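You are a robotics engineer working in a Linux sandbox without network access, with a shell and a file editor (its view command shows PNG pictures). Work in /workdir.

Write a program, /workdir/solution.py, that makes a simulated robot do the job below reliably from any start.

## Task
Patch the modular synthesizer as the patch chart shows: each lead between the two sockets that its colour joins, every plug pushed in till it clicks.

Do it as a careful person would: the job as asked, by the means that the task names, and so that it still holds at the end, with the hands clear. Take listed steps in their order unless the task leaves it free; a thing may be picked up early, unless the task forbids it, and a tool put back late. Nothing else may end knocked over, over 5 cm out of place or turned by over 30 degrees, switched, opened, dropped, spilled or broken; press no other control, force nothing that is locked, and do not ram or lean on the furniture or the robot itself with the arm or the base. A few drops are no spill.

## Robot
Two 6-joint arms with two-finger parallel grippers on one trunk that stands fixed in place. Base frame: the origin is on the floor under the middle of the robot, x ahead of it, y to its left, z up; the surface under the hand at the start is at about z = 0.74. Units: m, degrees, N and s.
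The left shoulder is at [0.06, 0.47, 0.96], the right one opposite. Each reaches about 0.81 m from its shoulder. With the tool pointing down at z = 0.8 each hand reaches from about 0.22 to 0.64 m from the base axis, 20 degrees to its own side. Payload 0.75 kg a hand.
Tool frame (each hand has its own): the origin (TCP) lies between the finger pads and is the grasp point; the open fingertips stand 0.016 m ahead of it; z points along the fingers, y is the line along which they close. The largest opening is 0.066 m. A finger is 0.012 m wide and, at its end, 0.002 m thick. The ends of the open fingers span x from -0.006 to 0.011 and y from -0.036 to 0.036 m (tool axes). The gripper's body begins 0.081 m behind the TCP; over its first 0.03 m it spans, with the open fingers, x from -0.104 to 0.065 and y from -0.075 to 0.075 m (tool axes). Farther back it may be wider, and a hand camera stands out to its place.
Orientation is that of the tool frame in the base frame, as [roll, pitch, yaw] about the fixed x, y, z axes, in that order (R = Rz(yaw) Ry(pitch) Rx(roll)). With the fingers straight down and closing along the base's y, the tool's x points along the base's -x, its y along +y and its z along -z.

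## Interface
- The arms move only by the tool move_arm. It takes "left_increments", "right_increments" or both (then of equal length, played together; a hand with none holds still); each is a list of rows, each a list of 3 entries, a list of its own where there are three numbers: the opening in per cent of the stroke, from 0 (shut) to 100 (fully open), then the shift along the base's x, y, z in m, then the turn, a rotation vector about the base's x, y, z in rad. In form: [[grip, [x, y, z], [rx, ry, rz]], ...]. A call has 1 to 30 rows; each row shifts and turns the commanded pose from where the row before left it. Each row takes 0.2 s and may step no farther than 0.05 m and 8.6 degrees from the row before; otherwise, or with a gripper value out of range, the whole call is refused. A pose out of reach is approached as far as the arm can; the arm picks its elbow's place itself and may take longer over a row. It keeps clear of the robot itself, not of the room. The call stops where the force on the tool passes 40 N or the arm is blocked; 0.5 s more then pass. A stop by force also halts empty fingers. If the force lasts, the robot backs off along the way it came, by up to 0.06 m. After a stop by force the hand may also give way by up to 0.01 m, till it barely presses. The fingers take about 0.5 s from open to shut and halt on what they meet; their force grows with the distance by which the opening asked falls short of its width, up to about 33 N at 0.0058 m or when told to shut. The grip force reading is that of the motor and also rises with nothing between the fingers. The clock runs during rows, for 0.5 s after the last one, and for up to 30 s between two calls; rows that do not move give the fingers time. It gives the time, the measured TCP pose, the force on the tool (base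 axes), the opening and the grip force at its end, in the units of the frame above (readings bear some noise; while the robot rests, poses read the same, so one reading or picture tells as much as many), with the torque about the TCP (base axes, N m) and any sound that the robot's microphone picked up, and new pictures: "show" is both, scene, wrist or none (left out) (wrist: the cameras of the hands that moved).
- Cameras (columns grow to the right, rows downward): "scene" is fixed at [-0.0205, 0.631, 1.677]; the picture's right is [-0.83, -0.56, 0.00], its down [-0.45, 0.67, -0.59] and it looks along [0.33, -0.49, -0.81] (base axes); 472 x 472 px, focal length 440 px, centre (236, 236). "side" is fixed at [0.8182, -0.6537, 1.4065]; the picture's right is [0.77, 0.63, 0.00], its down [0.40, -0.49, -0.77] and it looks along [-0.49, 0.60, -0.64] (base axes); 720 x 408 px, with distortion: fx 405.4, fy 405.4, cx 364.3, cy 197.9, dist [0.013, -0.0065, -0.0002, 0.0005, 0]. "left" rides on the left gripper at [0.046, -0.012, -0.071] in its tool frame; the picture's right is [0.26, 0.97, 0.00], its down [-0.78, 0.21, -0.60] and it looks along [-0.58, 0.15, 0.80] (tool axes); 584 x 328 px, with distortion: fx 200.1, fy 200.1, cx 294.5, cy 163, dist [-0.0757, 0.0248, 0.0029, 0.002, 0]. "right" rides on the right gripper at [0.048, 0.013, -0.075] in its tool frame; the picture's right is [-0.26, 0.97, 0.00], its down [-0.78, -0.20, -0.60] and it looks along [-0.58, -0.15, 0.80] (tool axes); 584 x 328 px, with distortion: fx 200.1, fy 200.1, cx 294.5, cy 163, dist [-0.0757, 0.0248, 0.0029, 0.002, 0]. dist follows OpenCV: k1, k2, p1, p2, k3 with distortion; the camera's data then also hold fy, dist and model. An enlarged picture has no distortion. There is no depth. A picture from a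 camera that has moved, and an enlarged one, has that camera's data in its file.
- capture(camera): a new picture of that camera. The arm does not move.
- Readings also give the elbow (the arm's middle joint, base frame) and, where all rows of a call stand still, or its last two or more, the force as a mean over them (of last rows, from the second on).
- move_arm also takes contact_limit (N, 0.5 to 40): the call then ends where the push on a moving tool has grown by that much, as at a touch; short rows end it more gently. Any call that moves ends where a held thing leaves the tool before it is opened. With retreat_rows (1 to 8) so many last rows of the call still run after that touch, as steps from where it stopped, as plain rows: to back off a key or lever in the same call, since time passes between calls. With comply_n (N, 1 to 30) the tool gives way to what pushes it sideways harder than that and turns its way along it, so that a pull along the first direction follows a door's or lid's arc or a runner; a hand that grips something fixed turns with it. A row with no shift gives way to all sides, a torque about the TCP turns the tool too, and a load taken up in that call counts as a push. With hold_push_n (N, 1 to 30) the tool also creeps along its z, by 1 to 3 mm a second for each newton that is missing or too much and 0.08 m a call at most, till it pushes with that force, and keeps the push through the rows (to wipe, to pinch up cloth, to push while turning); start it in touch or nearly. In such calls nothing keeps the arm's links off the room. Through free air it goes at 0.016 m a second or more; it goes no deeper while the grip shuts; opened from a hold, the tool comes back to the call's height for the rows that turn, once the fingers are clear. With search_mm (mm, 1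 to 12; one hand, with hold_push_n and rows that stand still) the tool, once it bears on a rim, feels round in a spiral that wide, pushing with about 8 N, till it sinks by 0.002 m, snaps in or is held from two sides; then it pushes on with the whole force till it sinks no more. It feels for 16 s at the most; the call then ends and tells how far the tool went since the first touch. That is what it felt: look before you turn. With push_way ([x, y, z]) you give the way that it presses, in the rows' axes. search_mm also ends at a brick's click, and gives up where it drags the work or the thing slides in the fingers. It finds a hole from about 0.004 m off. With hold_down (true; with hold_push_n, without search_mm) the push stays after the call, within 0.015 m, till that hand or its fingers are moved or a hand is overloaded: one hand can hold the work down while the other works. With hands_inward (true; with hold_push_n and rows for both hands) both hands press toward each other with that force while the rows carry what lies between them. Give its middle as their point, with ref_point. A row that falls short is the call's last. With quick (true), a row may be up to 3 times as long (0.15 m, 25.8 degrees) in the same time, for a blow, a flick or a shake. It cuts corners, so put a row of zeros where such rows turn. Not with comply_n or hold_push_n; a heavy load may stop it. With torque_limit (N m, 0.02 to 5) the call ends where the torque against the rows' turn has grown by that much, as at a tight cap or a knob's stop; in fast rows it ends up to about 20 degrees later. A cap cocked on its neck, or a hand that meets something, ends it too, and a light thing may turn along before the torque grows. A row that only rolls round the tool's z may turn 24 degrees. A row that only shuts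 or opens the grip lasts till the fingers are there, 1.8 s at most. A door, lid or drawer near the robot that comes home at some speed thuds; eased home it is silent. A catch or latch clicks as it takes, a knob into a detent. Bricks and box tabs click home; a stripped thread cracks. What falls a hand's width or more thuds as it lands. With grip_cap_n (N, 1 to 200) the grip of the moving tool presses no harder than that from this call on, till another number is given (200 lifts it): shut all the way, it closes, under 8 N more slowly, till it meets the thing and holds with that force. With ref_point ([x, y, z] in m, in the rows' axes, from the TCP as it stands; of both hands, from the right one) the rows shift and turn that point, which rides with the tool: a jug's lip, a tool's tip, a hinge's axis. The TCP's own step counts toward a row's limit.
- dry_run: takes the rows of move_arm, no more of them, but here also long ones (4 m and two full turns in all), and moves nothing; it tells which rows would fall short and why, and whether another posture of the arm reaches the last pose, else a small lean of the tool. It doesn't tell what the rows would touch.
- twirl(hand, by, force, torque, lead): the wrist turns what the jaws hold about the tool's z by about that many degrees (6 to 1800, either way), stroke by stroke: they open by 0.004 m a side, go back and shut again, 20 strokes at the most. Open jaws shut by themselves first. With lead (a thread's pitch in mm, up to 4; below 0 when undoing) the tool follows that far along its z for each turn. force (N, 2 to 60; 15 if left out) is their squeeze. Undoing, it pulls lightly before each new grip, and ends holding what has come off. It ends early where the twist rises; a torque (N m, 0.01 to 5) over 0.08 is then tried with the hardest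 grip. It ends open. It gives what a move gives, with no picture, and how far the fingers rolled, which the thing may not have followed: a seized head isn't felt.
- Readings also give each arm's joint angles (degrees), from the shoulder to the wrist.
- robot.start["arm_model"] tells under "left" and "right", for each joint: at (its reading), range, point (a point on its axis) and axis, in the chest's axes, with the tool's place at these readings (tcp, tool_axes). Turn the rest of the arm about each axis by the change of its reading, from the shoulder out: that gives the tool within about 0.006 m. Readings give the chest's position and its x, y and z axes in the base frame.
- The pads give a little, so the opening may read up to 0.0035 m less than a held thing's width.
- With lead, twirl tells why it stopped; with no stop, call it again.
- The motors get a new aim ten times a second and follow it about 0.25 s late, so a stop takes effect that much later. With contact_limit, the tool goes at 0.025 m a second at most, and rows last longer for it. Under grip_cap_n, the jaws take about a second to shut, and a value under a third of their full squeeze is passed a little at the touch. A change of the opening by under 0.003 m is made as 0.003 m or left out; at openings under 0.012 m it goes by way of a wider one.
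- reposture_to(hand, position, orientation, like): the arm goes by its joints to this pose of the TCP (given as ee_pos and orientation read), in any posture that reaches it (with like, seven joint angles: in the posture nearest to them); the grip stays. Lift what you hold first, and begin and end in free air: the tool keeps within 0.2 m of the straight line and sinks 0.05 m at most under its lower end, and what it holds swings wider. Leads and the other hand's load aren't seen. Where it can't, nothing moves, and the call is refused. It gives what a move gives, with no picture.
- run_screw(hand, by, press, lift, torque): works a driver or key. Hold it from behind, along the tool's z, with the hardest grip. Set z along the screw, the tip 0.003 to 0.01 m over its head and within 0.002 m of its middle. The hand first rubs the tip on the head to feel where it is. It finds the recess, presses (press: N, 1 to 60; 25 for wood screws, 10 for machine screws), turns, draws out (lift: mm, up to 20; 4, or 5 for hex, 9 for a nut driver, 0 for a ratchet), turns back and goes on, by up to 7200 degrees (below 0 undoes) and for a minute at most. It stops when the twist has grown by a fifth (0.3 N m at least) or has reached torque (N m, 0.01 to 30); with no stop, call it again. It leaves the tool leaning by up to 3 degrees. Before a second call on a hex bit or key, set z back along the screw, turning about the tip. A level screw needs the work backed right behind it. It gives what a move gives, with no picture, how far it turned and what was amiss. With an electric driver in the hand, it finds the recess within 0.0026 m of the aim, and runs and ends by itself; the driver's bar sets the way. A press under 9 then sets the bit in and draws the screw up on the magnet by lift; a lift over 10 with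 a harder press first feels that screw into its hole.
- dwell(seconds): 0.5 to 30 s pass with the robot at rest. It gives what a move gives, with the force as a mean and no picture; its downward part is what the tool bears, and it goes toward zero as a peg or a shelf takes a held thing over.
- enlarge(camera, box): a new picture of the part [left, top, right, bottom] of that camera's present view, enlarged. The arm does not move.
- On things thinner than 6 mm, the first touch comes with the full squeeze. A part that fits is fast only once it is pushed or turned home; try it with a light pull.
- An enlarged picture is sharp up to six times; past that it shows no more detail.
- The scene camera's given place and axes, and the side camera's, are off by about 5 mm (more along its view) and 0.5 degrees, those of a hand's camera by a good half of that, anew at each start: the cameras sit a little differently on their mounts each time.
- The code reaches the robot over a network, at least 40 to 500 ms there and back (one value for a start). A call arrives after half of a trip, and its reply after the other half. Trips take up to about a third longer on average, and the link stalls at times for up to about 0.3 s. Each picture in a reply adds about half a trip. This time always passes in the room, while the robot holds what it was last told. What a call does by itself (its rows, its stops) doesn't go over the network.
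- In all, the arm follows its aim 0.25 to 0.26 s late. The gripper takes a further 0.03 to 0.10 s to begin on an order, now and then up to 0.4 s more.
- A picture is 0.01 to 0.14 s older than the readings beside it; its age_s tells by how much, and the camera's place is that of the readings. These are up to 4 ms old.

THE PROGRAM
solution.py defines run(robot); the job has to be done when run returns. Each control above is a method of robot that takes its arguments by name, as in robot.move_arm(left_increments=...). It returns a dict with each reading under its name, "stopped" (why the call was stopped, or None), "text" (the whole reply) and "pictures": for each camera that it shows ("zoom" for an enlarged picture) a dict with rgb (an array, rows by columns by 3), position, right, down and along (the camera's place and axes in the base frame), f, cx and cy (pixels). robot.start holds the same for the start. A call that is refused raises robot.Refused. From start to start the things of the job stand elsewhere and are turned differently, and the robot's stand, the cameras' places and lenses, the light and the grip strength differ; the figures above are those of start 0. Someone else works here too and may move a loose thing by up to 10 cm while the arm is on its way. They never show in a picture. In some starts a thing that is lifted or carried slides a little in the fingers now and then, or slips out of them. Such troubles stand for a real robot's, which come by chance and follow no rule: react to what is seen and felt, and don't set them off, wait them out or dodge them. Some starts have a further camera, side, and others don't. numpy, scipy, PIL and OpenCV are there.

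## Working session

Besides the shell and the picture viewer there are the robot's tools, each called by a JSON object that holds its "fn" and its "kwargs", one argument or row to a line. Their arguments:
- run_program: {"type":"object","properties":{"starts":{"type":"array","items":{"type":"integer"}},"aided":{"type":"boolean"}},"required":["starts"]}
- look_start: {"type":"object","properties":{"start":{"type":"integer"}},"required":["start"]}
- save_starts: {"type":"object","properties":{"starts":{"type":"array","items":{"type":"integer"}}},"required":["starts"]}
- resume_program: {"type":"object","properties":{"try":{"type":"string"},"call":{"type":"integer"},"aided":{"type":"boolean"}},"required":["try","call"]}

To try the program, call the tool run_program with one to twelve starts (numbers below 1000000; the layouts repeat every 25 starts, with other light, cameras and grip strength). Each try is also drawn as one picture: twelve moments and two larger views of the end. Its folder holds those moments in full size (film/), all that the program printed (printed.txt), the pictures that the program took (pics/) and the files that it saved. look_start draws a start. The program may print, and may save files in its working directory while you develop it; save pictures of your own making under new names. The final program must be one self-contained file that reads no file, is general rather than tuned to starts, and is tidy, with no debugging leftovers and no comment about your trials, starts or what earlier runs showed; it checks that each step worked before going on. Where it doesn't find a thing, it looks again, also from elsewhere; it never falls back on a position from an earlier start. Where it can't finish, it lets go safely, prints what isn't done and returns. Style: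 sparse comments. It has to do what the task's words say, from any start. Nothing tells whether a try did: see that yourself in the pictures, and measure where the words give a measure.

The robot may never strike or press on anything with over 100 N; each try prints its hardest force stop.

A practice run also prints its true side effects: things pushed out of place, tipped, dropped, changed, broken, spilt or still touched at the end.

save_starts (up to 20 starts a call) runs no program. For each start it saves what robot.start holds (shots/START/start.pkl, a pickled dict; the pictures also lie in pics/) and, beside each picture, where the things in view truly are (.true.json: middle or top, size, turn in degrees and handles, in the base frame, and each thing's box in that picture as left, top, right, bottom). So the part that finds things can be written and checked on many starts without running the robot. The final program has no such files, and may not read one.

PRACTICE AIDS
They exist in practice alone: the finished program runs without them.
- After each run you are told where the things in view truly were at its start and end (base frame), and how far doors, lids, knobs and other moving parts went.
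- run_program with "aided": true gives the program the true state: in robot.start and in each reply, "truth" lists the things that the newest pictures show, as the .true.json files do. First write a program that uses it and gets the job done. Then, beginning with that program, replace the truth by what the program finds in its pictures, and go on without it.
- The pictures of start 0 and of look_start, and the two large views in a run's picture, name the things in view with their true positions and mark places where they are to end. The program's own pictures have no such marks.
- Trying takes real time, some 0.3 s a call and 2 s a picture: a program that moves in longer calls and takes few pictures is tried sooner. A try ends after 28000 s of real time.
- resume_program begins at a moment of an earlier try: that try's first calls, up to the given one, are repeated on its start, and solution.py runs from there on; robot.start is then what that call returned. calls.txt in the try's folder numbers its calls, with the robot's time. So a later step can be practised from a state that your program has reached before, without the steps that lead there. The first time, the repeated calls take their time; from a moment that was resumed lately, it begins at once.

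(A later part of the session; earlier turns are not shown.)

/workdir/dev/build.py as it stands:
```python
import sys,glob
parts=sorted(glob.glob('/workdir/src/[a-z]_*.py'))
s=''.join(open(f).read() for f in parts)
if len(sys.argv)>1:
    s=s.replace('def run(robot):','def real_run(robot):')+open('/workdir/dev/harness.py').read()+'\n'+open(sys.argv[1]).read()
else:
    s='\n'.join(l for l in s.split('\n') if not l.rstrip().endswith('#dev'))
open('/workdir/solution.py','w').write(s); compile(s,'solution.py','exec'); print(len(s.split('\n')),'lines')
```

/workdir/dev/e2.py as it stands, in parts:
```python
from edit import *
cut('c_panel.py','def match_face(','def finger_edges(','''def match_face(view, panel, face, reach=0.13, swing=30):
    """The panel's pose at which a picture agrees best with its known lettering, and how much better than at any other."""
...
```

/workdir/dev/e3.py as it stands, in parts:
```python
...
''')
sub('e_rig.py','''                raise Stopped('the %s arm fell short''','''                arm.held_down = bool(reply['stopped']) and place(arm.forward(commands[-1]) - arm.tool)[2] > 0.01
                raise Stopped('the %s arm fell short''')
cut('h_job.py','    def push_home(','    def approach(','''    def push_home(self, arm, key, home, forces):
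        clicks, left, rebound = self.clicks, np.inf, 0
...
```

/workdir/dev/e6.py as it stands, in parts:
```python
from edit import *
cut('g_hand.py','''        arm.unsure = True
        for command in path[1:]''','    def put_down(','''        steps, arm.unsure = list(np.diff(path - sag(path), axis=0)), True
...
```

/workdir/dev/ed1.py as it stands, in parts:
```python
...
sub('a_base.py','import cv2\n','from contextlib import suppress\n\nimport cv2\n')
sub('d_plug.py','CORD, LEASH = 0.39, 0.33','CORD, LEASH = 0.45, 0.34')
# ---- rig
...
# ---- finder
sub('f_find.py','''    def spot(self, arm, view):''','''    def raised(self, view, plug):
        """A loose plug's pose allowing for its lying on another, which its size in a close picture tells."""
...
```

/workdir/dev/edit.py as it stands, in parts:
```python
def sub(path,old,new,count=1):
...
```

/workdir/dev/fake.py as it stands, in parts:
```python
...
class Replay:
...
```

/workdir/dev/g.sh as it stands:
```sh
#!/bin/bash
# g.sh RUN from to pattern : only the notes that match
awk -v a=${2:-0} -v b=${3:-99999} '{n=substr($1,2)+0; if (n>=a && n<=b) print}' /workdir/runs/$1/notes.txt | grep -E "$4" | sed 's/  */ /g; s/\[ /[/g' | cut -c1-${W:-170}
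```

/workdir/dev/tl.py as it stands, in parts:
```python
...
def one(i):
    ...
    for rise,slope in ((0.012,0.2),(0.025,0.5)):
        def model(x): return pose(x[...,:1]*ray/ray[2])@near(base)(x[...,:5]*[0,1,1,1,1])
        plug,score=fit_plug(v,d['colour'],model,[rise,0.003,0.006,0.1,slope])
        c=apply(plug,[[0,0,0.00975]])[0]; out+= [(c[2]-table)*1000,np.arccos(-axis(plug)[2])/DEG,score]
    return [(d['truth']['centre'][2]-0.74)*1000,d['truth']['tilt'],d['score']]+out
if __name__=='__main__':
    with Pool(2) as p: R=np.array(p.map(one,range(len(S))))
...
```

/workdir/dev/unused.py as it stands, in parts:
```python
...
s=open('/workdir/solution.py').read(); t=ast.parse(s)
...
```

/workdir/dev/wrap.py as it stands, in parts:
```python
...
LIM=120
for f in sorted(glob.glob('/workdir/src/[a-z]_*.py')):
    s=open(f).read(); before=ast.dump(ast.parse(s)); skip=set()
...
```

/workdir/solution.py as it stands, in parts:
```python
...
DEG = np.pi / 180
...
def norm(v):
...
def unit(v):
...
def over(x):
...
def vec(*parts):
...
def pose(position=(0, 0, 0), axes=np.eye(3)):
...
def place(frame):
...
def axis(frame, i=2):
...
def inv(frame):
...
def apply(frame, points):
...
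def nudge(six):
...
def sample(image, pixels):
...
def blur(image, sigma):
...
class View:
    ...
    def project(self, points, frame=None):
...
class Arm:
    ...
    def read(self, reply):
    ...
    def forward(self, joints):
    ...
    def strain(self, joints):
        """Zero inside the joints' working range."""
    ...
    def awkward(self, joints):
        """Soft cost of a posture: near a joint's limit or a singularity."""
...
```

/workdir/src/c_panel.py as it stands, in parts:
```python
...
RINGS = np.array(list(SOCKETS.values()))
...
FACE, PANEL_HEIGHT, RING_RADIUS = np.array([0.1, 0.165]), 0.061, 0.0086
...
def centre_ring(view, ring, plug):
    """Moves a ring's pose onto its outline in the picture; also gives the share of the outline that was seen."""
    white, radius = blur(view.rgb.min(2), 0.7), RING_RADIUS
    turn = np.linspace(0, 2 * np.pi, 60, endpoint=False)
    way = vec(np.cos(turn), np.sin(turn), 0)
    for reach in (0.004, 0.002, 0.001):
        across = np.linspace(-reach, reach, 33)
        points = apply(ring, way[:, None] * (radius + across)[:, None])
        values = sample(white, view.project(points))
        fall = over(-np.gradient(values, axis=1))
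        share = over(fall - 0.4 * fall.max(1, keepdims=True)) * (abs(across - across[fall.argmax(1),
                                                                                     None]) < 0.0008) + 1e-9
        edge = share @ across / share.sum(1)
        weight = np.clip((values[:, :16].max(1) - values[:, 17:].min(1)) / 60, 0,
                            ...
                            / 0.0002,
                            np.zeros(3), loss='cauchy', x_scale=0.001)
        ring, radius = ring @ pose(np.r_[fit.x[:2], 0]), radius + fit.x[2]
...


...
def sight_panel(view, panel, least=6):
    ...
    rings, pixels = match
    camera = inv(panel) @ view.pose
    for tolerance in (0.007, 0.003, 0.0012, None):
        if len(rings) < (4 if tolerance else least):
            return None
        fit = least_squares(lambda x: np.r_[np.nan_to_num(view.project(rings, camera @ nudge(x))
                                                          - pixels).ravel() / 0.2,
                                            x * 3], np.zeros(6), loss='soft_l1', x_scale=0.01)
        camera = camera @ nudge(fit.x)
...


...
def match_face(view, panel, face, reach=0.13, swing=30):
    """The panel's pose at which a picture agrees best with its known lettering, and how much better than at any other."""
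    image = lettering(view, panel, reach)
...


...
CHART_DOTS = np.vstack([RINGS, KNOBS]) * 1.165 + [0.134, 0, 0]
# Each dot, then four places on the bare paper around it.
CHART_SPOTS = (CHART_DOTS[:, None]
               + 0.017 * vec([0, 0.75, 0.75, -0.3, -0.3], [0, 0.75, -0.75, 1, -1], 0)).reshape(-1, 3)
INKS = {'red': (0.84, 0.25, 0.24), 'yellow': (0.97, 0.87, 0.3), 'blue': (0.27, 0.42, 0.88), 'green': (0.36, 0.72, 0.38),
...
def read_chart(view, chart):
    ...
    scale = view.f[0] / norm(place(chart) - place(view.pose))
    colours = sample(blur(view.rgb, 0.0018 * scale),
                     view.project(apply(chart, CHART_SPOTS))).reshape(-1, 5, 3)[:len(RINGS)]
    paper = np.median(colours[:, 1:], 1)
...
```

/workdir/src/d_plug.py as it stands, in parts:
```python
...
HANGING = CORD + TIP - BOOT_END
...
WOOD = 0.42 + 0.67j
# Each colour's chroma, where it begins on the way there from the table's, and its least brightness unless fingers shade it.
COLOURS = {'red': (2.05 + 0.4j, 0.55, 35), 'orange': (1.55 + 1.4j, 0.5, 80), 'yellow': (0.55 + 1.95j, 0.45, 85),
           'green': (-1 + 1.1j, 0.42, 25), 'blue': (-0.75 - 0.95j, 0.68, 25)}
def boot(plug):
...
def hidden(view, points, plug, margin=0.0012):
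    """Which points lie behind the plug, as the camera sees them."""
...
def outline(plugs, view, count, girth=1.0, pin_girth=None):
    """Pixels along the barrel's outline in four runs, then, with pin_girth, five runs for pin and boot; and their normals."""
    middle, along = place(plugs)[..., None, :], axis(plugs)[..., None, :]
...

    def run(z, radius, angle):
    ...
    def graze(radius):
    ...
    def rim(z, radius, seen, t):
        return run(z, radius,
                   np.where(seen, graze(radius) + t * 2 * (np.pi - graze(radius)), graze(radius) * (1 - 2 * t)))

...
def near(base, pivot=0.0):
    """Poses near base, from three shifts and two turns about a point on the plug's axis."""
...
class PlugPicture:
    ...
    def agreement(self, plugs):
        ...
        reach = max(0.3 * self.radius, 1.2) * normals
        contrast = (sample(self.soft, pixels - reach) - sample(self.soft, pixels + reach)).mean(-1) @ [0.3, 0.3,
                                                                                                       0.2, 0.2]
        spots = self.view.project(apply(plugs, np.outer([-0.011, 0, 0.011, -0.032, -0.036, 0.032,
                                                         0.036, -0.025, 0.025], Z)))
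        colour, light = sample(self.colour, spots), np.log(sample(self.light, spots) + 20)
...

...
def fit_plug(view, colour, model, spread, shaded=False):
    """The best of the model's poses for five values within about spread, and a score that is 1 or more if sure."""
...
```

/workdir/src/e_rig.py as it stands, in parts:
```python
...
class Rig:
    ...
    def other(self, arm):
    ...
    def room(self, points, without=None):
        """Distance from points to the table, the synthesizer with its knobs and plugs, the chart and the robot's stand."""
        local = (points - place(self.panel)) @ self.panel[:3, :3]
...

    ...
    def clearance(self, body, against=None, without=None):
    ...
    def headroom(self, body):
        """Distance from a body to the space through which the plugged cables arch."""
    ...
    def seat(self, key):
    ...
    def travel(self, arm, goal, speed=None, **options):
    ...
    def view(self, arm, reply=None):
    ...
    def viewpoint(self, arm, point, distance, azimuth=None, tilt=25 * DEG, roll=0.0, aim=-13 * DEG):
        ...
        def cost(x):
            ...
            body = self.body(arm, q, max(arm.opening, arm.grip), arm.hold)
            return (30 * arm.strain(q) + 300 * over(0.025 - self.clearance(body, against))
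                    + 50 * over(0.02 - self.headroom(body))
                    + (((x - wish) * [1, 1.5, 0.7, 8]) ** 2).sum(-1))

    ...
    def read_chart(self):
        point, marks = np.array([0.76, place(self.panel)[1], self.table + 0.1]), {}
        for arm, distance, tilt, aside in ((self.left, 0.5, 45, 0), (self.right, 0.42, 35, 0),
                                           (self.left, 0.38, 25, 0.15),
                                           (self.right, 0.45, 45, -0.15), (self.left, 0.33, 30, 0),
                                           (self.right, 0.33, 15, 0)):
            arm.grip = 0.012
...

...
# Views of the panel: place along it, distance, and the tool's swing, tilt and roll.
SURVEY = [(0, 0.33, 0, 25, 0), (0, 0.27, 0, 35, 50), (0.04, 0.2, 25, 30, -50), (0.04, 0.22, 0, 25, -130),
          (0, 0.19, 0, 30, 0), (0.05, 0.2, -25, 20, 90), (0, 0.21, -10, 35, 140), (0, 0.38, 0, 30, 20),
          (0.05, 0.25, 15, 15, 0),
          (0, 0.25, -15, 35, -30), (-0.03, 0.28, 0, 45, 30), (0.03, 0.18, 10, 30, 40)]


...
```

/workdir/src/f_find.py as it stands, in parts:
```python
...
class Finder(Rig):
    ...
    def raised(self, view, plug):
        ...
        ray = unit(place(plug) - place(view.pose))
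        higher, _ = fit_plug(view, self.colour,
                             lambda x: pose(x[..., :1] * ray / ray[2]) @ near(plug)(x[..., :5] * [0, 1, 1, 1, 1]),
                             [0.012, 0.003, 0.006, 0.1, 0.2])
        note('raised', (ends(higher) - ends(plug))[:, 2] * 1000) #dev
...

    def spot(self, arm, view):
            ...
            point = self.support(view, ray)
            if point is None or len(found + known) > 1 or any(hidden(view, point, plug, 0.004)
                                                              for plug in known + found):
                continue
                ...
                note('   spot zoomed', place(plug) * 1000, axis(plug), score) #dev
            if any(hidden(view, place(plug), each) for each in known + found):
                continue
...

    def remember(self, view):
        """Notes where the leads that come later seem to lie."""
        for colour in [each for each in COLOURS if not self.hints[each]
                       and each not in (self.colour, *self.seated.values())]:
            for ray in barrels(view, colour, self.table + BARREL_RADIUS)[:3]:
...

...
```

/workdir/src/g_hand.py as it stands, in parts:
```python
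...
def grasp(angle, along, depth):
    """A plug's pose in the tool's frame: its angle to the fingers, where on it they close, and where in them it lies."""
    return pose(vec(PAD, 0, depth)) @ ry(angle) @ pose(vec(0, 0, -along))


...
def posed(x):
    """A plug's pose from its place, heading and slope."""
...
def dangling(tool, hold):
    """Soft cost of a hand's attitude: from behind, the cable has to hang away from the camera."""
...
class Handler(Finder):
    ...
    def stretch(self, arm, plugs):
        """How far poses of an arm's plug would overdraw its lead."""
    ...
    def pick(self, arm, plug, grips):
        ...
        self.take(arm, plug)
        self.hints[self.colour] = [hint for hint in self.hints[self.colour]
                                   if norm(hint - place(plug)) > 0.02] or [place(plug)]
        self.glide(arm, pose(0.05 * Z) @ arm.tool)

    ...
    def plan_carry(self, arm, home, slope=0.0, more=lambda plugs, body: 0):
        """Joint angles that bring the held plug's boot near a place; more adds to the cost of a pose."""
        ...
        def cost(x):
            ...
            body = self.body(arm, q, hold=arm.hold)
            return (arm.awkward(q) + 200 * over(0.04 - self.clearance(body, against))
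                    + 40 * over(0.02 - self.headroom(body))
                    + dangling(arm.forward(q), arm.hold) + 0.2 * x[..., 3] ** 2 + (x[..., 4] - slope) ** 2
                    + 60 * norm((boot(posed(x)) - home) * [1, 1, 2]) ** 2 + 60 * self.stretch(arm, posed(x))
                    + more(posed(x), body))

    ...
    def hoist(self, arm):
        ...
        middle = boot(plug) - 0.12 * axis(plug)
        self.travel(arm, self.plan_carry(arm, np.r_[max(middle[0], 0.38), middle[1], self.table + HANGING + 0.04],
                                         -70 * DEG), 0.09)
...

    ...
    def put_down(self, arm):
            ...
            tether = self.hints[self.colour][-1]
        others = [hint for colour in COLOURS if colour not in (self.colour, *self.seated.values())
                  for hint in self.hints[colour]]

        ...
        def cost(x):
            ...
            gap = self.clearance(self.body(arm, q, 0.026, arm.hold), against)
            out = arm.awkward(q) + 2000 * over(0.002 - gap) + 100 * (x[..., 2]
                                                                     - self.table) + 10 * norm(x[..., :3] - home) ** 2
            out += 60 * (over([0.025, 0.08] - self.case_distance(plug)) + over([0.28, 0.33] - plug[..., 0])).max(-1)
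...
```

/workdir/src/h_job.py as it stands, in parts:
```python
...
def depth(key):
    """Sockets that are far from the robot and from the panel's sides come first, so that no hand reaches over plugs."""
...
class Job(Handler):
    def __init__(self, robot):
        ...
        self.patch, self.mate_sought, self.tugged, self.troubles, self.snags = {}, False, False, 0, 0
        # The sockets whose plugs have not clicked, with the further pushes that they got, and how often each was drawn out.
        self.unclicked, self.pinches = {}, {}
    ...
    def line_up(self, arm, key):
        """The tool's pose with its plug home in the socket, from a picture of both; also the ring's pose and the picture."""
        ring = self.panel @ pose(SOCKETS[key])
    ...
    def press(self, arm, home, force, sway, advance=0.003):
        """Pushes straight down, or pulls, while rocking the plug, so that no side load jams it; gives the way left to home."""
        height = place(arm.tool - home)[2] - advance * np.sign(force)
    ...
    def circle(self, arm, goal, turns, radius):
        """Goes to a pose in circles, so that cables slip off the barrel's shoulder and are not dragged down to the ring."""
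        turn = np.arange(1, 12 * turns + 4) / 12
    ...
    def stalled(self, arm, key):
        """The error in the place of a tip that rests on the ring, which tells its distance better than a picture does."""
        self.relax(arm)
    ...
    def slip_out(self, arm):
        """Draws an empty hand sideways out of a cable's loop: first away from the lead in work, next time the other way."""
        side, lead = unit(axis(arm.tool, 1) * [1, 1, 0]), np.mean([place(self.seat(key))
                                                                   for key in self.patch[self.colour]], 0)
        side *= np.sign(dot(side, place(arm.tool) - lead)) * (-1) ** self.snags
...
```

```bash
cd /workdir/dev; cat > e.py <<'E'
from edit import *
import re
def fix(f,first,last,new):
    p='/workdir/src/'+f; s=open(p).read(); assert s.count(first)==1,first
    a=s.index(first); b=s.index(last,a)+len(last); open(p,'w').write(s[:a]+new+s[b:])
C,D,E_,F,G,H='c_panel.py','d_plug.py','e_rig.py','f_find.py','g_hand.py','h_job.py'
fix(C,"        share = over(fall - 0.4","x_scale=0.001)",'''        steepest = abs(across - across[fall.argmax(1), None]) < 0.0008
        share = over(fall - 0.4 * fall.max(1, keepdims=True)) * steepest + 1e-9
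        edge = share @ across / share.sum(1)
        weight = np.clip((values[:, :16].max(1) - values[:, 17:].min(1)) / 60, 0, 1)
        weight = weight * ~hidden(view, points[:, 16], plug)

        def misfit(x):
            return np.r_[weight * (x[2] + way[:, :2] @ x[:2] - edge), radius + x[2] - RING_RADIUS] / 0.0002

        fit = least_squares(misfit, np.zeros(3), loss='cauchy', x_scale=0.001)''')
fix(C,"        fit = least_squares(lambda x: np.r_[np.nan_to_num","x_scale=0.01)",'''        fit = least_squares(misfit, np.zeros(6), loss='soft_l1', x_scale=0.01)''')
sub(C,'''    camera = inv(panel) @ view.pose
    for tolerance''','''    camera = inv(panel) @ view.pose

    def misfit(x):
        return np.r_[np.nan_to_num(view.project(rings, camera @ nudge(x)) - pixels).ravel() / 0.2, x * 3]

    for tolerance''')
fix(C,"CHART_SPOTS = (",".reshape(-1, 3)",'''CHART_AROUND = 0.017 * vec([0, 0.75, 0.75, -0.3, -0.3], [0, 0.75, -0.75, 1, -1], 0)
CHART_SPOTS = (CHART_DOTS[:, None] + CHART_AROUND).reshape(-1, 3)''')
fix(C,"    colours = sample(blur","[:len(RINGS)]",'''    pixels = view.project(apply(chart, CHART_SPOTS))
    colours = sample(blur(view.rgb, 0.0018 * scale), pixels).reshape(-1, 5, 3)[:len(RINGS)]''')
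sub(C,"The panel's pose at which a picture agrees best with its known lettering, and how much better than at any other.","The panel's pose at which its lettering fits a picture best, and how much better than anywhere else.")
sub(D,"# Each colour's chroma, where it begins on the way there from the table's, and its least brightness unless fingers shade it.","# Each colour's chroma, where it begins on the way there from the table's, and its least brightness.")
sub(D,"Pixels along the barrel's outline in four runs, then, with pin_girth, five runs for pin and boot; and their normals.","Pixels and normals along the outline: four runs for the barrel and, with pin_girth, five for pin and boot.")
fix(D,"        return run(z, radius,\n","(1 - 2 * t)))",'''        edge = graze(radius)
        return run(z, radius, np.where(seen, edge + t * 2 * (np.pi - edge), edge * (1 - 2 * t)))''')
fix(D,"        contrast = (sample(self.soft","0.025], Z)))",'''        steps = sample(self.soft, pixels - reach) - sample(self.soft, pixels + reach)
        contrast = steps.mean(-1) @ [0.3, 0.3, 0.2, 0.2]
        along = [-0.011, 0, 0.011, -0.032, -0.036, 0.032, 0.036, -0.025, 0.025]
        spots = self.view.project(apply(plugs, np.outer(along, Z)))''')
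sub(E_,"Distance from points to the table, the synthesizer with its knobs and plugs, the chart and the robot's stand.","Distance to the table, the synthesizer with its knobs and plugs, the chart and the robot's stand.")
fix(E_,"        for arm, distance, tilt, aside in ((self.left","(self.right, 0.33, 15, 0)):",'''        for arm, (distance, tilt, aside) in zip(3 * self.arms, CHART_VIEWS):''')
fix(E_,"SURVEY = [","(0.03, 0.18, 10, 30, 40)]",'''SURVEY = [(0, 0.33, 0, 25, 0), (0, 0.27, 0, 35, 50), (0.04, 0.2, 25, 30, -50), (0.04, 0.22, 0, 25, -130),
          (0, 0.19, 0, 30, 0), (0.05, 0.2, -25, 20, 90), (0, 0.21, -10, 35, 140), (0, 0.38, 0, 30, 20),
          (0.05, 0.25, 15, 15, 0), (0, 0.25, -15, 35, -30), (-0.03, 0.28, 0, 45, 30), (0.03, 0.18, 10, 30, 40)]
# Views of the chart, by each hand in turn: distance, the tool's tilt, and how far aside it is sought.
CHART_VIEWS = [(0.5, 45, 0), (0.42, 35, 0), (0.38, 25, 0.15), (0.45, 45, -0.15), (0.33, 30, 0), (0.33, 15, 0)]''')
fix(E_,"            return (30 * arm.strain(q) + 300",".sum(-1))",'''            return (30 * arm.strain(q) + 300 * over(0.025 - self.clearance(body, against))
                    + 50 * over(0.02 - self.headroom(body)) + (((x - wish) * [1, 1.5, 0.7, 8]) ** 2).sum(-1))''')
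fix(F,"        higher, _ = fit_plug(","0.1, 0.2])",'''
        def model(x):
            return pose(x[..., :1] * ray / ray[2]) @ near(plug)(x[..., :5] * [0, 1, 1, 1, 1])

        higher = fit_plug(view, self.colour, model, [0.012, 0.003, 0.006, 0.1, 0.2])[0]''')
fix(F,"            if point is None or len(found","known + found):",'''            taken = known + found
            if point is None or len(taken) > 1 or any(hidden(view, point, plug, 0.004) for plug in taken):''')
sub(F,"for each in known + found):","for each in taken):")
fix(F,"        for colour in [each for each in COLOURS if not","values())]:",'''        for colour in [each for each in self.later() if not self.hints[each]]:''')
sub(F,"    def remember(self, view):",'''    def later(self):
        return [colour for colour in COLOURS if colour not in (self.colour, *self.seated.values())]

    def remember(self, view):''')
fix(G,"        others = [hint for colour in COLOURS if colour not in","self.hints[colour]]","        others = [hint for colour in self.later() for hint in self.hints[colour]]")
sub(G,"A plug's pose in the tool's frame: its angle to the fingers, where on it they close, and where in them it lies.","A plug's pose in the tool's frame, from its angle to the fingers, where on it they close and its depth.")
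fix(G,"        self.hints[self.colour] = [hint for hint in","or [place(plug)]",'''        others = [hint for hint in self.hints[self.colour] if norm(hint - place(plug)) > 0.02]
        self.hints[self.colour] = others or [place(plug)]''')
fix(G,"            return (arm.awkward(q) + 200 * over(0.04 - self.clearance(body","more(posed(x), body))",'''            return (arm.awkward(q) + 200 * over(0.04 - self.clearance(body, against))
                    + 40 * over(0.02 - self.headroom(body)) + dangling(arm.forward(q), arm.hold) + 0.2 * x[..., 3] ** 2
                    + (x[..., 4] - slope) ** 2 + 60 * norm((boot(posed(x)) - home) * [1, 1, 2]) ** 2
                    + 60 * self.stretch(arm, posed(x)) + more(posed(x), body))''')
fix(G,"        self.travel(arm, self.plan_carry(arm, np.r_[max(","0.09)",'''        top = np.r_[max(middle[0], 0.38), middle[1], self.table + HANGING + 0.04]
        self.travel(arm, self.plan_carry(arm, top, -70 * DEG), 0.09)''')
fix(G,"            out = arm.awkward(q) + 2000","home) ** 2",'''            out = arm.awkward(q) + 2000 * over(0.002 - gap)
            out += 100 * (x[..., 2] - self.table) + 10 * norm(x[..., :3] - home) ** 2''')
sub(H,"# The sockets whose plugs have not clicked, with the further pushes that they got, and how often each was drawn out.","# By socket: the further pushes on a plug that has not clicked, and how often one was drawn out.")
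sub(H,"The tool's pose with its plug home in the socket, from a picture of both; also the ring's pose and the picture.","The tool's pose with its plug home, from a picture of plug and ring; also the ring's pose and the picture.")
sub(H,"Pushes straight down, or pulls, while rocking the plug, so that no side load jams it; gives the way left to home.","Pushes down, or pulls, rocking the plug so that no side load jams it; gives the way left to home.")
sub(H,"Goes to a pose in circles, so that cables slip off the barrel's shoulder and are not dragged down to the ring.","Goes to a pose in circles, so that cables slip off the barrel and are not dragged down to the ring.")
sub(H,"The error in the place of a tip that rests on the ring, which tells its distance better than a picture does.","The error in the place of a tip that rests on the ring, which tells its distance from the camera.")
sub(H,"Draws an empty hand sideways out of a cable's loop: first away from the lead in work, next time the other way.","Draws an empty hand sideways out of a cable's loop: away from the lead in work, next time the other way.")
fix(H,"        side, lead = unit(","[self.colour]], 0)",'''        side = unit(axis(arm.tool, 1) * [1, 1, 0])
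        lead = np.mean([place(self.seat(key)) for key in self.patch[self.colour]], 0)''')
E
python3 e.py; python3 wrap.py; cd ..; python3 dev/build.py; python3 dev/unused.py; grep -n "def plan_carry" -A22 solution.py;  grep -n "def clear_place" -A14 solution.py; cat dev/fake.py | head -50; ls dev | tr '\n' ' '
```

```text
1981 lines
1981 120 0 0
[]
1385:    def plan_carry(self, arm, home, slope=0.0, more=lambda plugs, body: 0):
1386-        """Joint angles that bring the held plug's boot near a place; more adds to the cost of a pose."""
1387-        against = self.standing(self.other(arm))
1388-
1389-        def joints(x):
1390-            return arm.solve(posed(x) @ rz(x[..., 5]) @ inv(arm.hold))
1391-
1392-        def cost(x):
1393-            q = joints(x)
1394-            body = self.body(arm, q, hold=arm.hold)
1395-            return (arm.awkward(q) + 200 * over(0.04 - self.clearance(body, against))
1396-                    + 40 * over(0.02 - self.headroom(body)) + dangling(arm.forward(q), arm.hold) + 0.2 * x[..., 3] ** 2
1397-                    + (x[..., 4] - slope) ** 2 + 60 * norm((boot(posed(x)) - home) * [1, 1, 2]) ** 2
1398-                    + 60 * self.stretch(arm, posed(x)) + more(posed(x), body))
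1399-
1400-        best = minimise(cost, np.r_[home, 0, slope, 0], [0.08, 0.1, 0.06, 1.5, 0.6, np.pi], size=150, first=800)[0]
1401-        return joints(best)
1402-
1403-    def clear_place(self, arm, view):
1404-        """Bare table beside the synthesizer, within a lead's reach of where its plugs are passed on."""
1405-        points = vec(*np.mgrid[0.33:0.6:0.003, -0.7:0.7:0.003], self.table + 0.004)
1406-        others = np.max([colour_map(view, colour) for colour in COLOURS if colour != self.colour], 0)
1407-        litter = blur(sample(others, view.project(points)) + 0.02 * ~view.shows(points), 9)
1403:    def clear_place(self, arm, view):
1404-        """Bare table beside the synthesizer, within a lead's reach of where its plugs are passed on."""
1405-        points = vec(*np.mgrid[0.33:0.6:0.003, -0.7:0.7:0.003], self.table + 0.004)
1406-        others = np.max([colour_map(view, colour) for colour in COLOURS if colour != self.colour], 0)
1407-        litter = blur(sample(others, view.project(points)) + 0.02 * ~view.shows(points), 9)
1408-        way = (points - self.ready_place(arm))[..., :2]
1409-        cost = (30 * litter + 100 * (norm(way) - 0.3) ** 2 + 30 * (points[..., 0] - 0.43) ** 2
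1410-                + 10 * (arm.sign * way[..., 1] < 0)
1411-                + 40 * over(0.12 - np.minimum(self.case_distance(points), self.chart_distance(points))))
1412-        return points.reshape(-1, 3)[cost.argmin()]
1413-
1414-    def lay_out(self, arm, view):
1415-        """Lowers the loose plug of a hanging lead onto a clear place."""
1416-        self.hints[self.colour] = [self.clear_place(arm, view)]
1417-        self.travel(arm, self.plan_carry(arm, self.hints[self.colour][0] + (HANGING - 0.01) * Z, -60 * DEG))
"""A crude kinematic stand-in for the robot and a replayer of logs."""
import pickle, numpy as np, cv2
def unpack(r):
    r=dict(r); r['pictures']={k:dict(p,rgb=cv2.imdecode(p['rgb'],1)) for k,p in r.get('pictures',{}).items()}; return r
def load(run):
    f=open(f'/workdir/runs/{run}/log.pkl','rb'); st=unpack(pickle.load(f)); L=[('none',{},{})]*st.get('first',0)
    while True:
        try: L.append(pickle.load(f))
        except (EOFError,pickle.UnpicklingError): break
    return st,L
class End(BaseException): pass
class Replay:
    is_replay=True
    class Refused(Exception): pass
    def __init__(s,run,n=0,stop=None): s.start,s.L=load(run); s.n=n; s.time=0; s.stop=stop or len(s.L); s.last=s.start
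    def __getattr__(s,name):
        def call(**k):
            if s.n>=s.stop: raise End('end of log')
            nm,kk,r=s.L[s.n]; s.n+=1
            if nm!=name: raise End(f'call {s.n}: log has {nm}, asked {name}')
            s.time=r.get('time',s.time); s.last=unpack(r); return s.last
        return call
an1.py an2.py an3.py an4.py an5.py barrel_px.pkl barrel_px2.pkl bg_px.pkl both.py build.py c1.py c2.py c3.py c4.py c5.py c6.py c7.py c8.py cal_004_start11.pkl cal_004_start2.pkl cam.py close.pkl closelib.py core0.py draw.py e.py e1.py e10.py e2.py e3.py e4.py e5.py e6.py e7.py e8.py e9.py ed1.py edit.py ev.py f1.py fake.py g.sh gd.py h6.py h7.py h8.py h9.py hand.pkl handlib.py harness.py k1.py k2.py k3.py k4.py k5.py k6.py kin.py lay.py layouts.pkl lib.py line.pkl linelib.py lv.py lw.py lw2.py m1.py m2.py map25.py miss.npy mkhand.py mkhand2.py montage.py multi.py n.sh p1.py panel.py pics.py pv.py q1.py q2.py r1.py r2.py r3.py r4.py r5.py r6.py reg.pkl resume.py s1.py sn.py st.pkl t1.py t2.py t3.py t4.py t5.py t6.py t7.py t8.py tc.py th.pkl th.py th2.py tl.pkl tl.py tr.py truths.py tt.py u1.py u2.py unused.py white.pkl wrap.py x10.py x11.py x12.py x13.py x14.py x15.py x15b.py x16.py x2.py x3.py x4.py x5.py x6.py x7.py x8.py x9.py 
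```

```bash
cd /workdir/dev; cat > rp.py <<'E'
import sys,time,importlib.util,numpy as np
from fake import *
sp=importlib.util.spec_from_file_location('sol','/workdir/solution.py'); m=importlib.util.module_from_spec(sp); sp.loader.exec_module(m)
R=Replay(sys.argv[1],stop=int(sys.argv[2]) if len(sys.argv)>2 else None); t=time.time()
try: m.run(R)
except End as e: print('END',e)
print(sys.argv[1],'calls',R.n,'of',len(R.L),'cpu',round(time.time()-t))
E
export OMP_NUM_THREADS=1; (timeout 560 python3 rp.py 032_start165 > /tmp/a.txt 2>&1 &); timeout 560 python3 rp.py 032_start156 2>&1 | tail -8; sleep 5; tail -8 /tmp/a.txt; rm -rf /workdir/__pycache__
```

```text
END call 102: log has enlarge, asked move_arm
032_start156 calls 102 of 575 cpu 19
END call 50: log has enlarge, asked move_arm
032_start165 calls 50 of 511 cpu 15
```

```bash
cd /workdir/dev; sed -i "s/^try: m.run(R)/R.L=[x for x in R.L if not (x[0]=='enlarge' and x[1]['camera'] in('side','scene'))]; R.stop=len(R.L)\ntry: m.run(R)/" rp.py
export OMP_NUM_THREADS=1; (timeout 560 python3 rp.py 032_start165 > /tmp/a.txt 2>&1 &); timeout 560 python3 rp.py 032_start156 2>&1 | tail -8; sleep 15; tail -8 /tmp/a.txt; rm -rf /workdir/__pycache__
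```

```text
END call 107: log has enlarge, asked move_arm
032_start156 calls 107 of 548 cpu 19
```

```bash
cd /workdir/dev; sleep 45; cat /tmp/a.txt; W=130 ./g.sh 032_start156 100 114 . | grep -v miss | head -12
```

```text
[100 211s] in hand right [36.21 -0.05 5.1 ] -81.30 along 32.58 score 1.57 4.90
[102 219s] taker sees [0.52 -1.21 -3.33] [0.93 -0.49 -0. ] 1.68
[106 223s] gripped left 13.70 [5.95 0.09 8.63]
[109 227s] in hand left [6.46 -0.06 9.16] 23.75 along -2.17 score 1.92 13.60
[109 227s] checkpoint
[109 227s] insert plan left (1, 2) [29.43 25.04] 0.04 [-46.94 36.78 93.02 22.98 31.48 -46.9 ]
[109 227s] insert plan left (2, 0) [47.73 25. ] 0.00 [-39.37 52.83 63.25 2.83 40.27 -5.08]
[110 231s] spot blue [405.11 15.24 747.17] [0.63 0.78 -0.01] 0.09
[110 231s] spot blue [441.29 -254.58 747.35] [0.26 -0.97 -0.03] 0.91
[110 231s] find blue [0.46 -0.32 0.75] [array([441.29, -254.58, 747.35])] 1
[110 231s] pick plan right [0.04 -90.33] [10.14 33.57] 0.02 0.26 6 [23.68 46.13 89.89 2.91 43.67 96.73]
[110 231s] insert plan left (1, 2) [30.73 22.83] 0.05 [-46.36 36.95 92.87 20.14 31.26 -42.96]
```

```bash
for i in $(seq 50); do pgrep -f rp.py >/dev/null || break; sleep 5; done; cat /tmp/a.txt; cd /workdir; rm -rf __pycache__; python3 dev/build.py; md5sum solution.py
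```

```text
All leads are patched.
032_start165 calls 484 of 485 cpu 116
1981 lines
2b0255ee1d7d7c6f153747160f8d0ba6  solution.py
```

{"fn": "run_program", "kwargs": {
  "starts": [200,201,202,203,204,205,206,207,208,209,210,211],
  "aided": false
}}

```text
start 200: the program ran to its end; ended at 1120 s after 493 calls; force stops 0; side effects: none; picture: runs/033_start200/film.png
truly, at the start (base frame, m): red synthesizer lead middle [0.341, -0.21, 0.743]; red synthesizer plug middle [0.489, -0.205, 0.747], turned 83.0 degrees; red synthesizer plug middle [0.484, -0.249, 0.747], turned 83.0 degrees; yellow synthesizer lead middle [0.291, 0.439, 0.743]; yellow synthesizer plug middle [0.44, 0.432, 0.747], turned 79.0 degrees; yellow synthesizer plug middle [0.431, 0.389, 0.747], turned 79.0 degrees; blue synthesizer lead middle [0.431, -0.393, 0.743]; blue synthesizer plug middle [0.549, -0.302, 0.747], turned 119.0 degrees; blue synthesizer plug middle [0.57, -0.341, 0.747], turned 119.0 degrees; green synthesizer lead middle [0.381, 0.549, 0.743]; green synthesizer plug middle [0.529, 0.534, 0.747], turned 76.0 degrees; green synthesizer plug middle [0.518, 0.491, 0.747], turned 76.0 degrees; orange synthesizer lead middle [0.414, 0.32, 0.743]; orange synthesizer plug middle [0.561, 0.301, 0.747], turned 74.0 degrees; orange synthesizer plug middle [0.549, 0.259, 0.747], turned 74.0 degrees; modular synthesizer middle [0.431, 0.028, 0.771], turned -95.0 degrees
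truly, at the end (base frame, m): red synthesizer lead middle [0.449, 0.049, 0.865]; red synthesizer plug middle [0.465, 0.157, 0.808], turned -11.0 degrees; red synthesizer plug middle [0.459, 0.092, 0.809], turned -158.0 degrees; yellow synthesizer lead middle [0.489, 0.101, 0.834]; yellow synthesizer plug middle [0.446, -0.04, 0.808], turned -21.0 degrees; yellow synthesizer plug middle [0.419, 0.162, 0.808], turned -178.0 degrees; blue synthesizer lead middle [0.364, 0.014, 0.833]; blue synthesizer plug middle [0.367, 0.1, 0.808], turned 10.0 degrees; blue synthesizer plug middle [0.453, 0.026, 0.808], turned -164.0 degrees; green synthesizer lead middle [0.454, 0.024, 0.863]; green synthesizer plug middle [0.44, -0.105, 0.808], turned 67.0 degrees; green synthesizer plug middle [0.361, 0.035, 0.808], turned -6.0 degrees; orange synthesizer lead middle [0.356, -0.05, 0.926]; orange synthesizer plug middle [0.4, -0.036, 0.808], turned -15.0 degrees; orange synthesizer plug middle [0.394, -0.101, 0.808], turned 175.0 degrees; modular keys knob middle [0.506, 0.153, 0.807], turned to -0.0 degrees (shut -135.0, open 135.0)
truly, parts that move: modular keys knob turns from -135 (shut) to 135 (open) degrees: -0 at the start, -0 to -0 on the way, -0 at the end; modular oscillator knob turns from -135 (shut) to 135 (open) degrees: -0 at the start, -0 to -0 on the way, -0 at the end; modular amplifier knob turns from -135 (shut) to 135 (open) degrees: -0 at the start, -0 to -0 on the way, -0 at the end; modular envelope knob turns from -135 (shut) to 135 (open) degrees: -0 at the start, -0 to -0 on the way, -0 at the end; modular filter knob turns from -135 (shut) to 135 (open) degrees: -0 at the start, -0 to -0 on the way, 0 at the end
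All leads are patched.

start 201: the program ran to its end; ended at 1855 s after 803 calls; force stops 1, the hardest at 42 N; side effects: none; picture: runs/033_start201/film.png
truly, at the start (base frame, m): red synthesizer lead middle [0.472, -0.308, 0.743]; red synthesizer plug middle [0.62, -0.292, 0.747], turned 87.0 degrees; red synthesizer plug middle [0.618, -0.337, 0.747], turned 87.0 degrees; yellow synthesizer lead middle [0.478, 0.256, 0.743]; yellow synthesizer plug middle [0.607, 0.329, 0.747], turned 111.0 degrees; yellow synthesizer plug middle [0.623, 0.288, 0.747], turned 111.0 degrees; blue synthesizer lead middle [0.445, -0.504, 0.743]; blue synthesizer plug middle [0.568, -0.422, 0.747], turned 115.0 degrees; blue synthesizer plug middle [0.587, -0.461, 0.747], turned 115.0 degrees; green synthesizer lead middle [0.514, 0.512, 0.743]; green synthesizer plug middle [0.652, 0.456, 0.747], turned 59.0 degrees; green synthesizer plug middle [0.63, 0.418, 0.747], turned 59.0 degrees; orange synthesizer lead middle [0.385, 0.152, 0.743]; orange synthesizer plug middle [0.529, 0.189, 0.747], turned 96.0 degrees; orange synthesizer plug middle [0.534, 0.145, 0.747], turned 96.0 degrees; modular synthesizer middle [0.502, -0.073, 0.771], turned -81.0 degrees
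truly, at the end (base frame, m): red synthesizer lead middle [0.477, -0.004, 0.829]; red synthesizer plug middle [0.504, 0.061, 0.808], turned -38.0 degrees; red synthesizer plug middle [0.514, -0.004, 0.808], turned -104.0 degrees; yellow synthesizer lead middle [0.431, -0.029, 0.838]; yellow synthesizer plug middle [0.533, -0.135, 0.808], turned -28.0 degrees; yellow synthesizer plug middle [0.458, 0.054, 0.808], turned 172.0 degrees; blue synthesizer lead middle [0.456, -0.108, 0.838]; blue synthesizer plug middle [0.524, -0.069, 0.808], turned 133.0 degrees; blue synthesizer plug middle [0.423, -0.018, 0.808], turned 122.0 degrees; green synthesizer lead middle [0.417, -0.175, 0.824]; green synthesizer plug middle [0.543, -0.2, 0.808], turned 50.0 degrees; green synthesizer plug middle [0.433, -0.083, 0.808], turned -20.0 degrees; orange synthesizer lead middle [0.414, -0.179, 0.812]; orange synthesizer plug middle [0.488, -0.142, 0.808], turned -25.0 degrees; orange synthesizer plug middle [0.498, -0.207, 0.808], turned 157.0 degrees; modular amplifier knob middle [0.584, -0.194, 0.807], turned to 0.0 degrees (shut -135.0, open 135.0)
truly, parts that move: modular amplifier knob turns from -135 (shut) to 135 (open) degrees: -0 at the start, -0 to -0 on the way, 0 at the end; modular keys knob turns from -135 (shut) to 135 (open) degrees: -0 at the start, -0 to -0 on the way, 0 at the end; modular oscillator knob turns from -135 (shut) to 135 (open) degrees: -0 at the start, -0 to -0 on the way, 0 at the end; modular envelope knob turns from -135 (shut) to 135 (open) degrees: -0 at the start, -0 to -0 on the way, 0 at the end; modular filter knob turns from -135 (shut) to 135 (open) degrees: -0 at the start, -0 to -0 on the way, -0 at the end
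red lead: the right arm fell short: stopped in row 8 (right hand): the force on the tool passed its limit at 42 N (the readings are from after the stop); the commanded pose is now the measured one
red lead: the right arm fell short: stopped in row 9 (right hand): the arm was blocked; the commanded pose is now the measured one
red lead: the plug did not click
red lead: the plug cannot be passed on as the right hand holds it
red lead: a straight move is out of reach
red lead: the plug has slipped in the fingers
red lead: no steady view of the red plug
red lead: no steady view of the red plug
All leads are patched.

start 202: the program ran to its end; ended at 1192 s after 458 calls; force stops 0; side effects: none; picture: runs/033_start202/film.png
truly, at the start (base frame, m): red synthesizer lead middle [0.323, -0.287, 0.743]; red synthesizer plug middle [0.465, -0.238, 0.747], turned 103.0 degrees; red synthesizer plug middle [0.468, -0.28, 0.747], turned 96.0 degrees; yellow synthesizer lead middle [0.462, 0.332, 0.743]; yellow synthesizer plug middle [0.608, 0.359, 0.747], turned 92.0 degrees; yellow synthesizer plug middle [0.609, 0.315, 0.747], turned 92.0 degrees; blue synthesizer lead middle [0.34, -0.343, 0.744]; blue synthesizer plug middle [0.487, -0.391, 0.747], turned 62.0 degrees; blue synthesizer plug middle [0.455, -0.426, 0.747], turned 71.0 degrees; green synthesizer lead middle [0.342, 0.565, 0.743]; green synthesizer plug middle [0.476, 0.501, 0.747], turned 56.0 degrees; green synthesizer plug middle [0.452, 0.464, 0.747], turned 56.0 degrees; orange synthesizer lead middle [0.466, 0.244, 0.743]; orange synthesizer plug middle [0.612, 0.266, 0.747], turned 90.0 degrees; orange synthesizer plug middle [0.613, 0.222, 0.747], turned 90.0 degrees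; modular synthesizer middle [0.459, -0.001, 0.771], turned -85.0 degrees
truly, at the end (base frame, m): red synthesizer lead middle [0.48, 0.024, 0.852]; red synthesizer plug middle [0.469, 0.132, 0.808], turned -38.0 degrees; red synthesizer plug middle [0.475, 0.067, 0.808], turned -56.0 degrees; yellow synthesizer lead middle [0.39, 0.045, 0.832]; yellow synthesizer plug middle [0.487, -0.065, 0.808], turned -21.0 degrees; yellow synthesizer plug middle [0.423, 0.128, 0.808], turned -133.0 degrees; blue synthesizer lead middle [0.415, -0.037, 0.832]; blue synthesizer plug middle [0.481, 0.001, 0.808], turned -169.0 degrees; blue synthesizer plug middle [0.383, 0.058, 0.809], turned 114.0 degrees; green synthesizer lead middle [0.486, 0.0, 0.862]; green synthesizer plug middle [0.493, -0.13, 0.808], turned 60.0 degrees; green synthesizer plug middle [0.389, -0.007, 0.808], turned -14.0 degrees; orange synthesizer lead middle [0.443, -0.03, 0.896]; orange synthesizer plug middle [0.441, -0.069, 0.808], turned -23.0 degrees; orange synthesizer plug middle [0.447, -0.135, 0.808], turned 177.0 degrees; modular keys knob middle [0.51, 0.136, 0.807], turned to -0.0 degrees (shut -135.0, open 135.0)
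truly, parts that move: modular keys knob turns from -135 (shut) to 135 (open) degrees: -0 at the start, -0 to -0 on the way, -0 at the end; modular oscillator knob turns from -135 (shut) to 135 (open) degrees: -0 at the start, -0 to -0 on the way, -0 at the end; modular amplifier knob turns from -135 (shut) to 135 (open) degrees: -0 at the start, -0 to -0 on the way, -0 at the end; modular envelope knob turns from -135 (shut) to 135 (open) degrees: -0 at the start, -0 to -0 on the way, -0 at the end; modular filter knob turns from -135 (shut) to 135 (open) degrees: -0 at the start, -0 to -0 on the way, 0 at the end
All leads are patched.

start 203: the program ran to its end; ended at 1238 s after 513 calls; force stops 0; side effects: none; picture: runs/033_start203/film.png
truly, at the start (base frame, m): red synthesizer lead middle [0.338, -0.286, 0.743]; red synthesizer plug middle [0.485, -0.305, 0.747], turned 74.0 degrees; red synthesizer plug middle [0.473, -0.347, 0.747], turned 74.0 degrees; yellow synthesizer lead middle [0.313, 0.334, 0.744]; yellow synthesizer plug middle [0.461, 0.35, 0.747], turned 88.0 degrees; yellow synthesizer plug middle [0.459, 0.306, 0.747], turned 88.0 degrees; blue synthesizer lead middle [0.303, -0.461, 0.743]; blue synthesizer plug middle [0.448, -0.428, 0.747], turned 94.0 degrees; blue synthesizer plug middle [0.451, -0.472, 0.747], turned 94.0 degrees; green synthesizer lead middle [0.407, 0.313, 0.743]; green synthesizer plug middle [0.552, 0.344, 0.747], turned 94.0 degrees; green synthesizer plug middle [0.555, 0.3, 0.747], turned 94.0 degrees; orange synthesizer lead middle [0.34, 0.23, 0.743]; orange synthesizer plug middle [0.485, 0.199, 0.747], turned 69.0 degrees; orange synthesizer plug middle [0.47, 0.158,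 0.747], turned 69.0 degrees; modular keys knob middle [0.469, 0.064, 0.807], turned to -0.0 degrees (shut -135.0, open 135.0)
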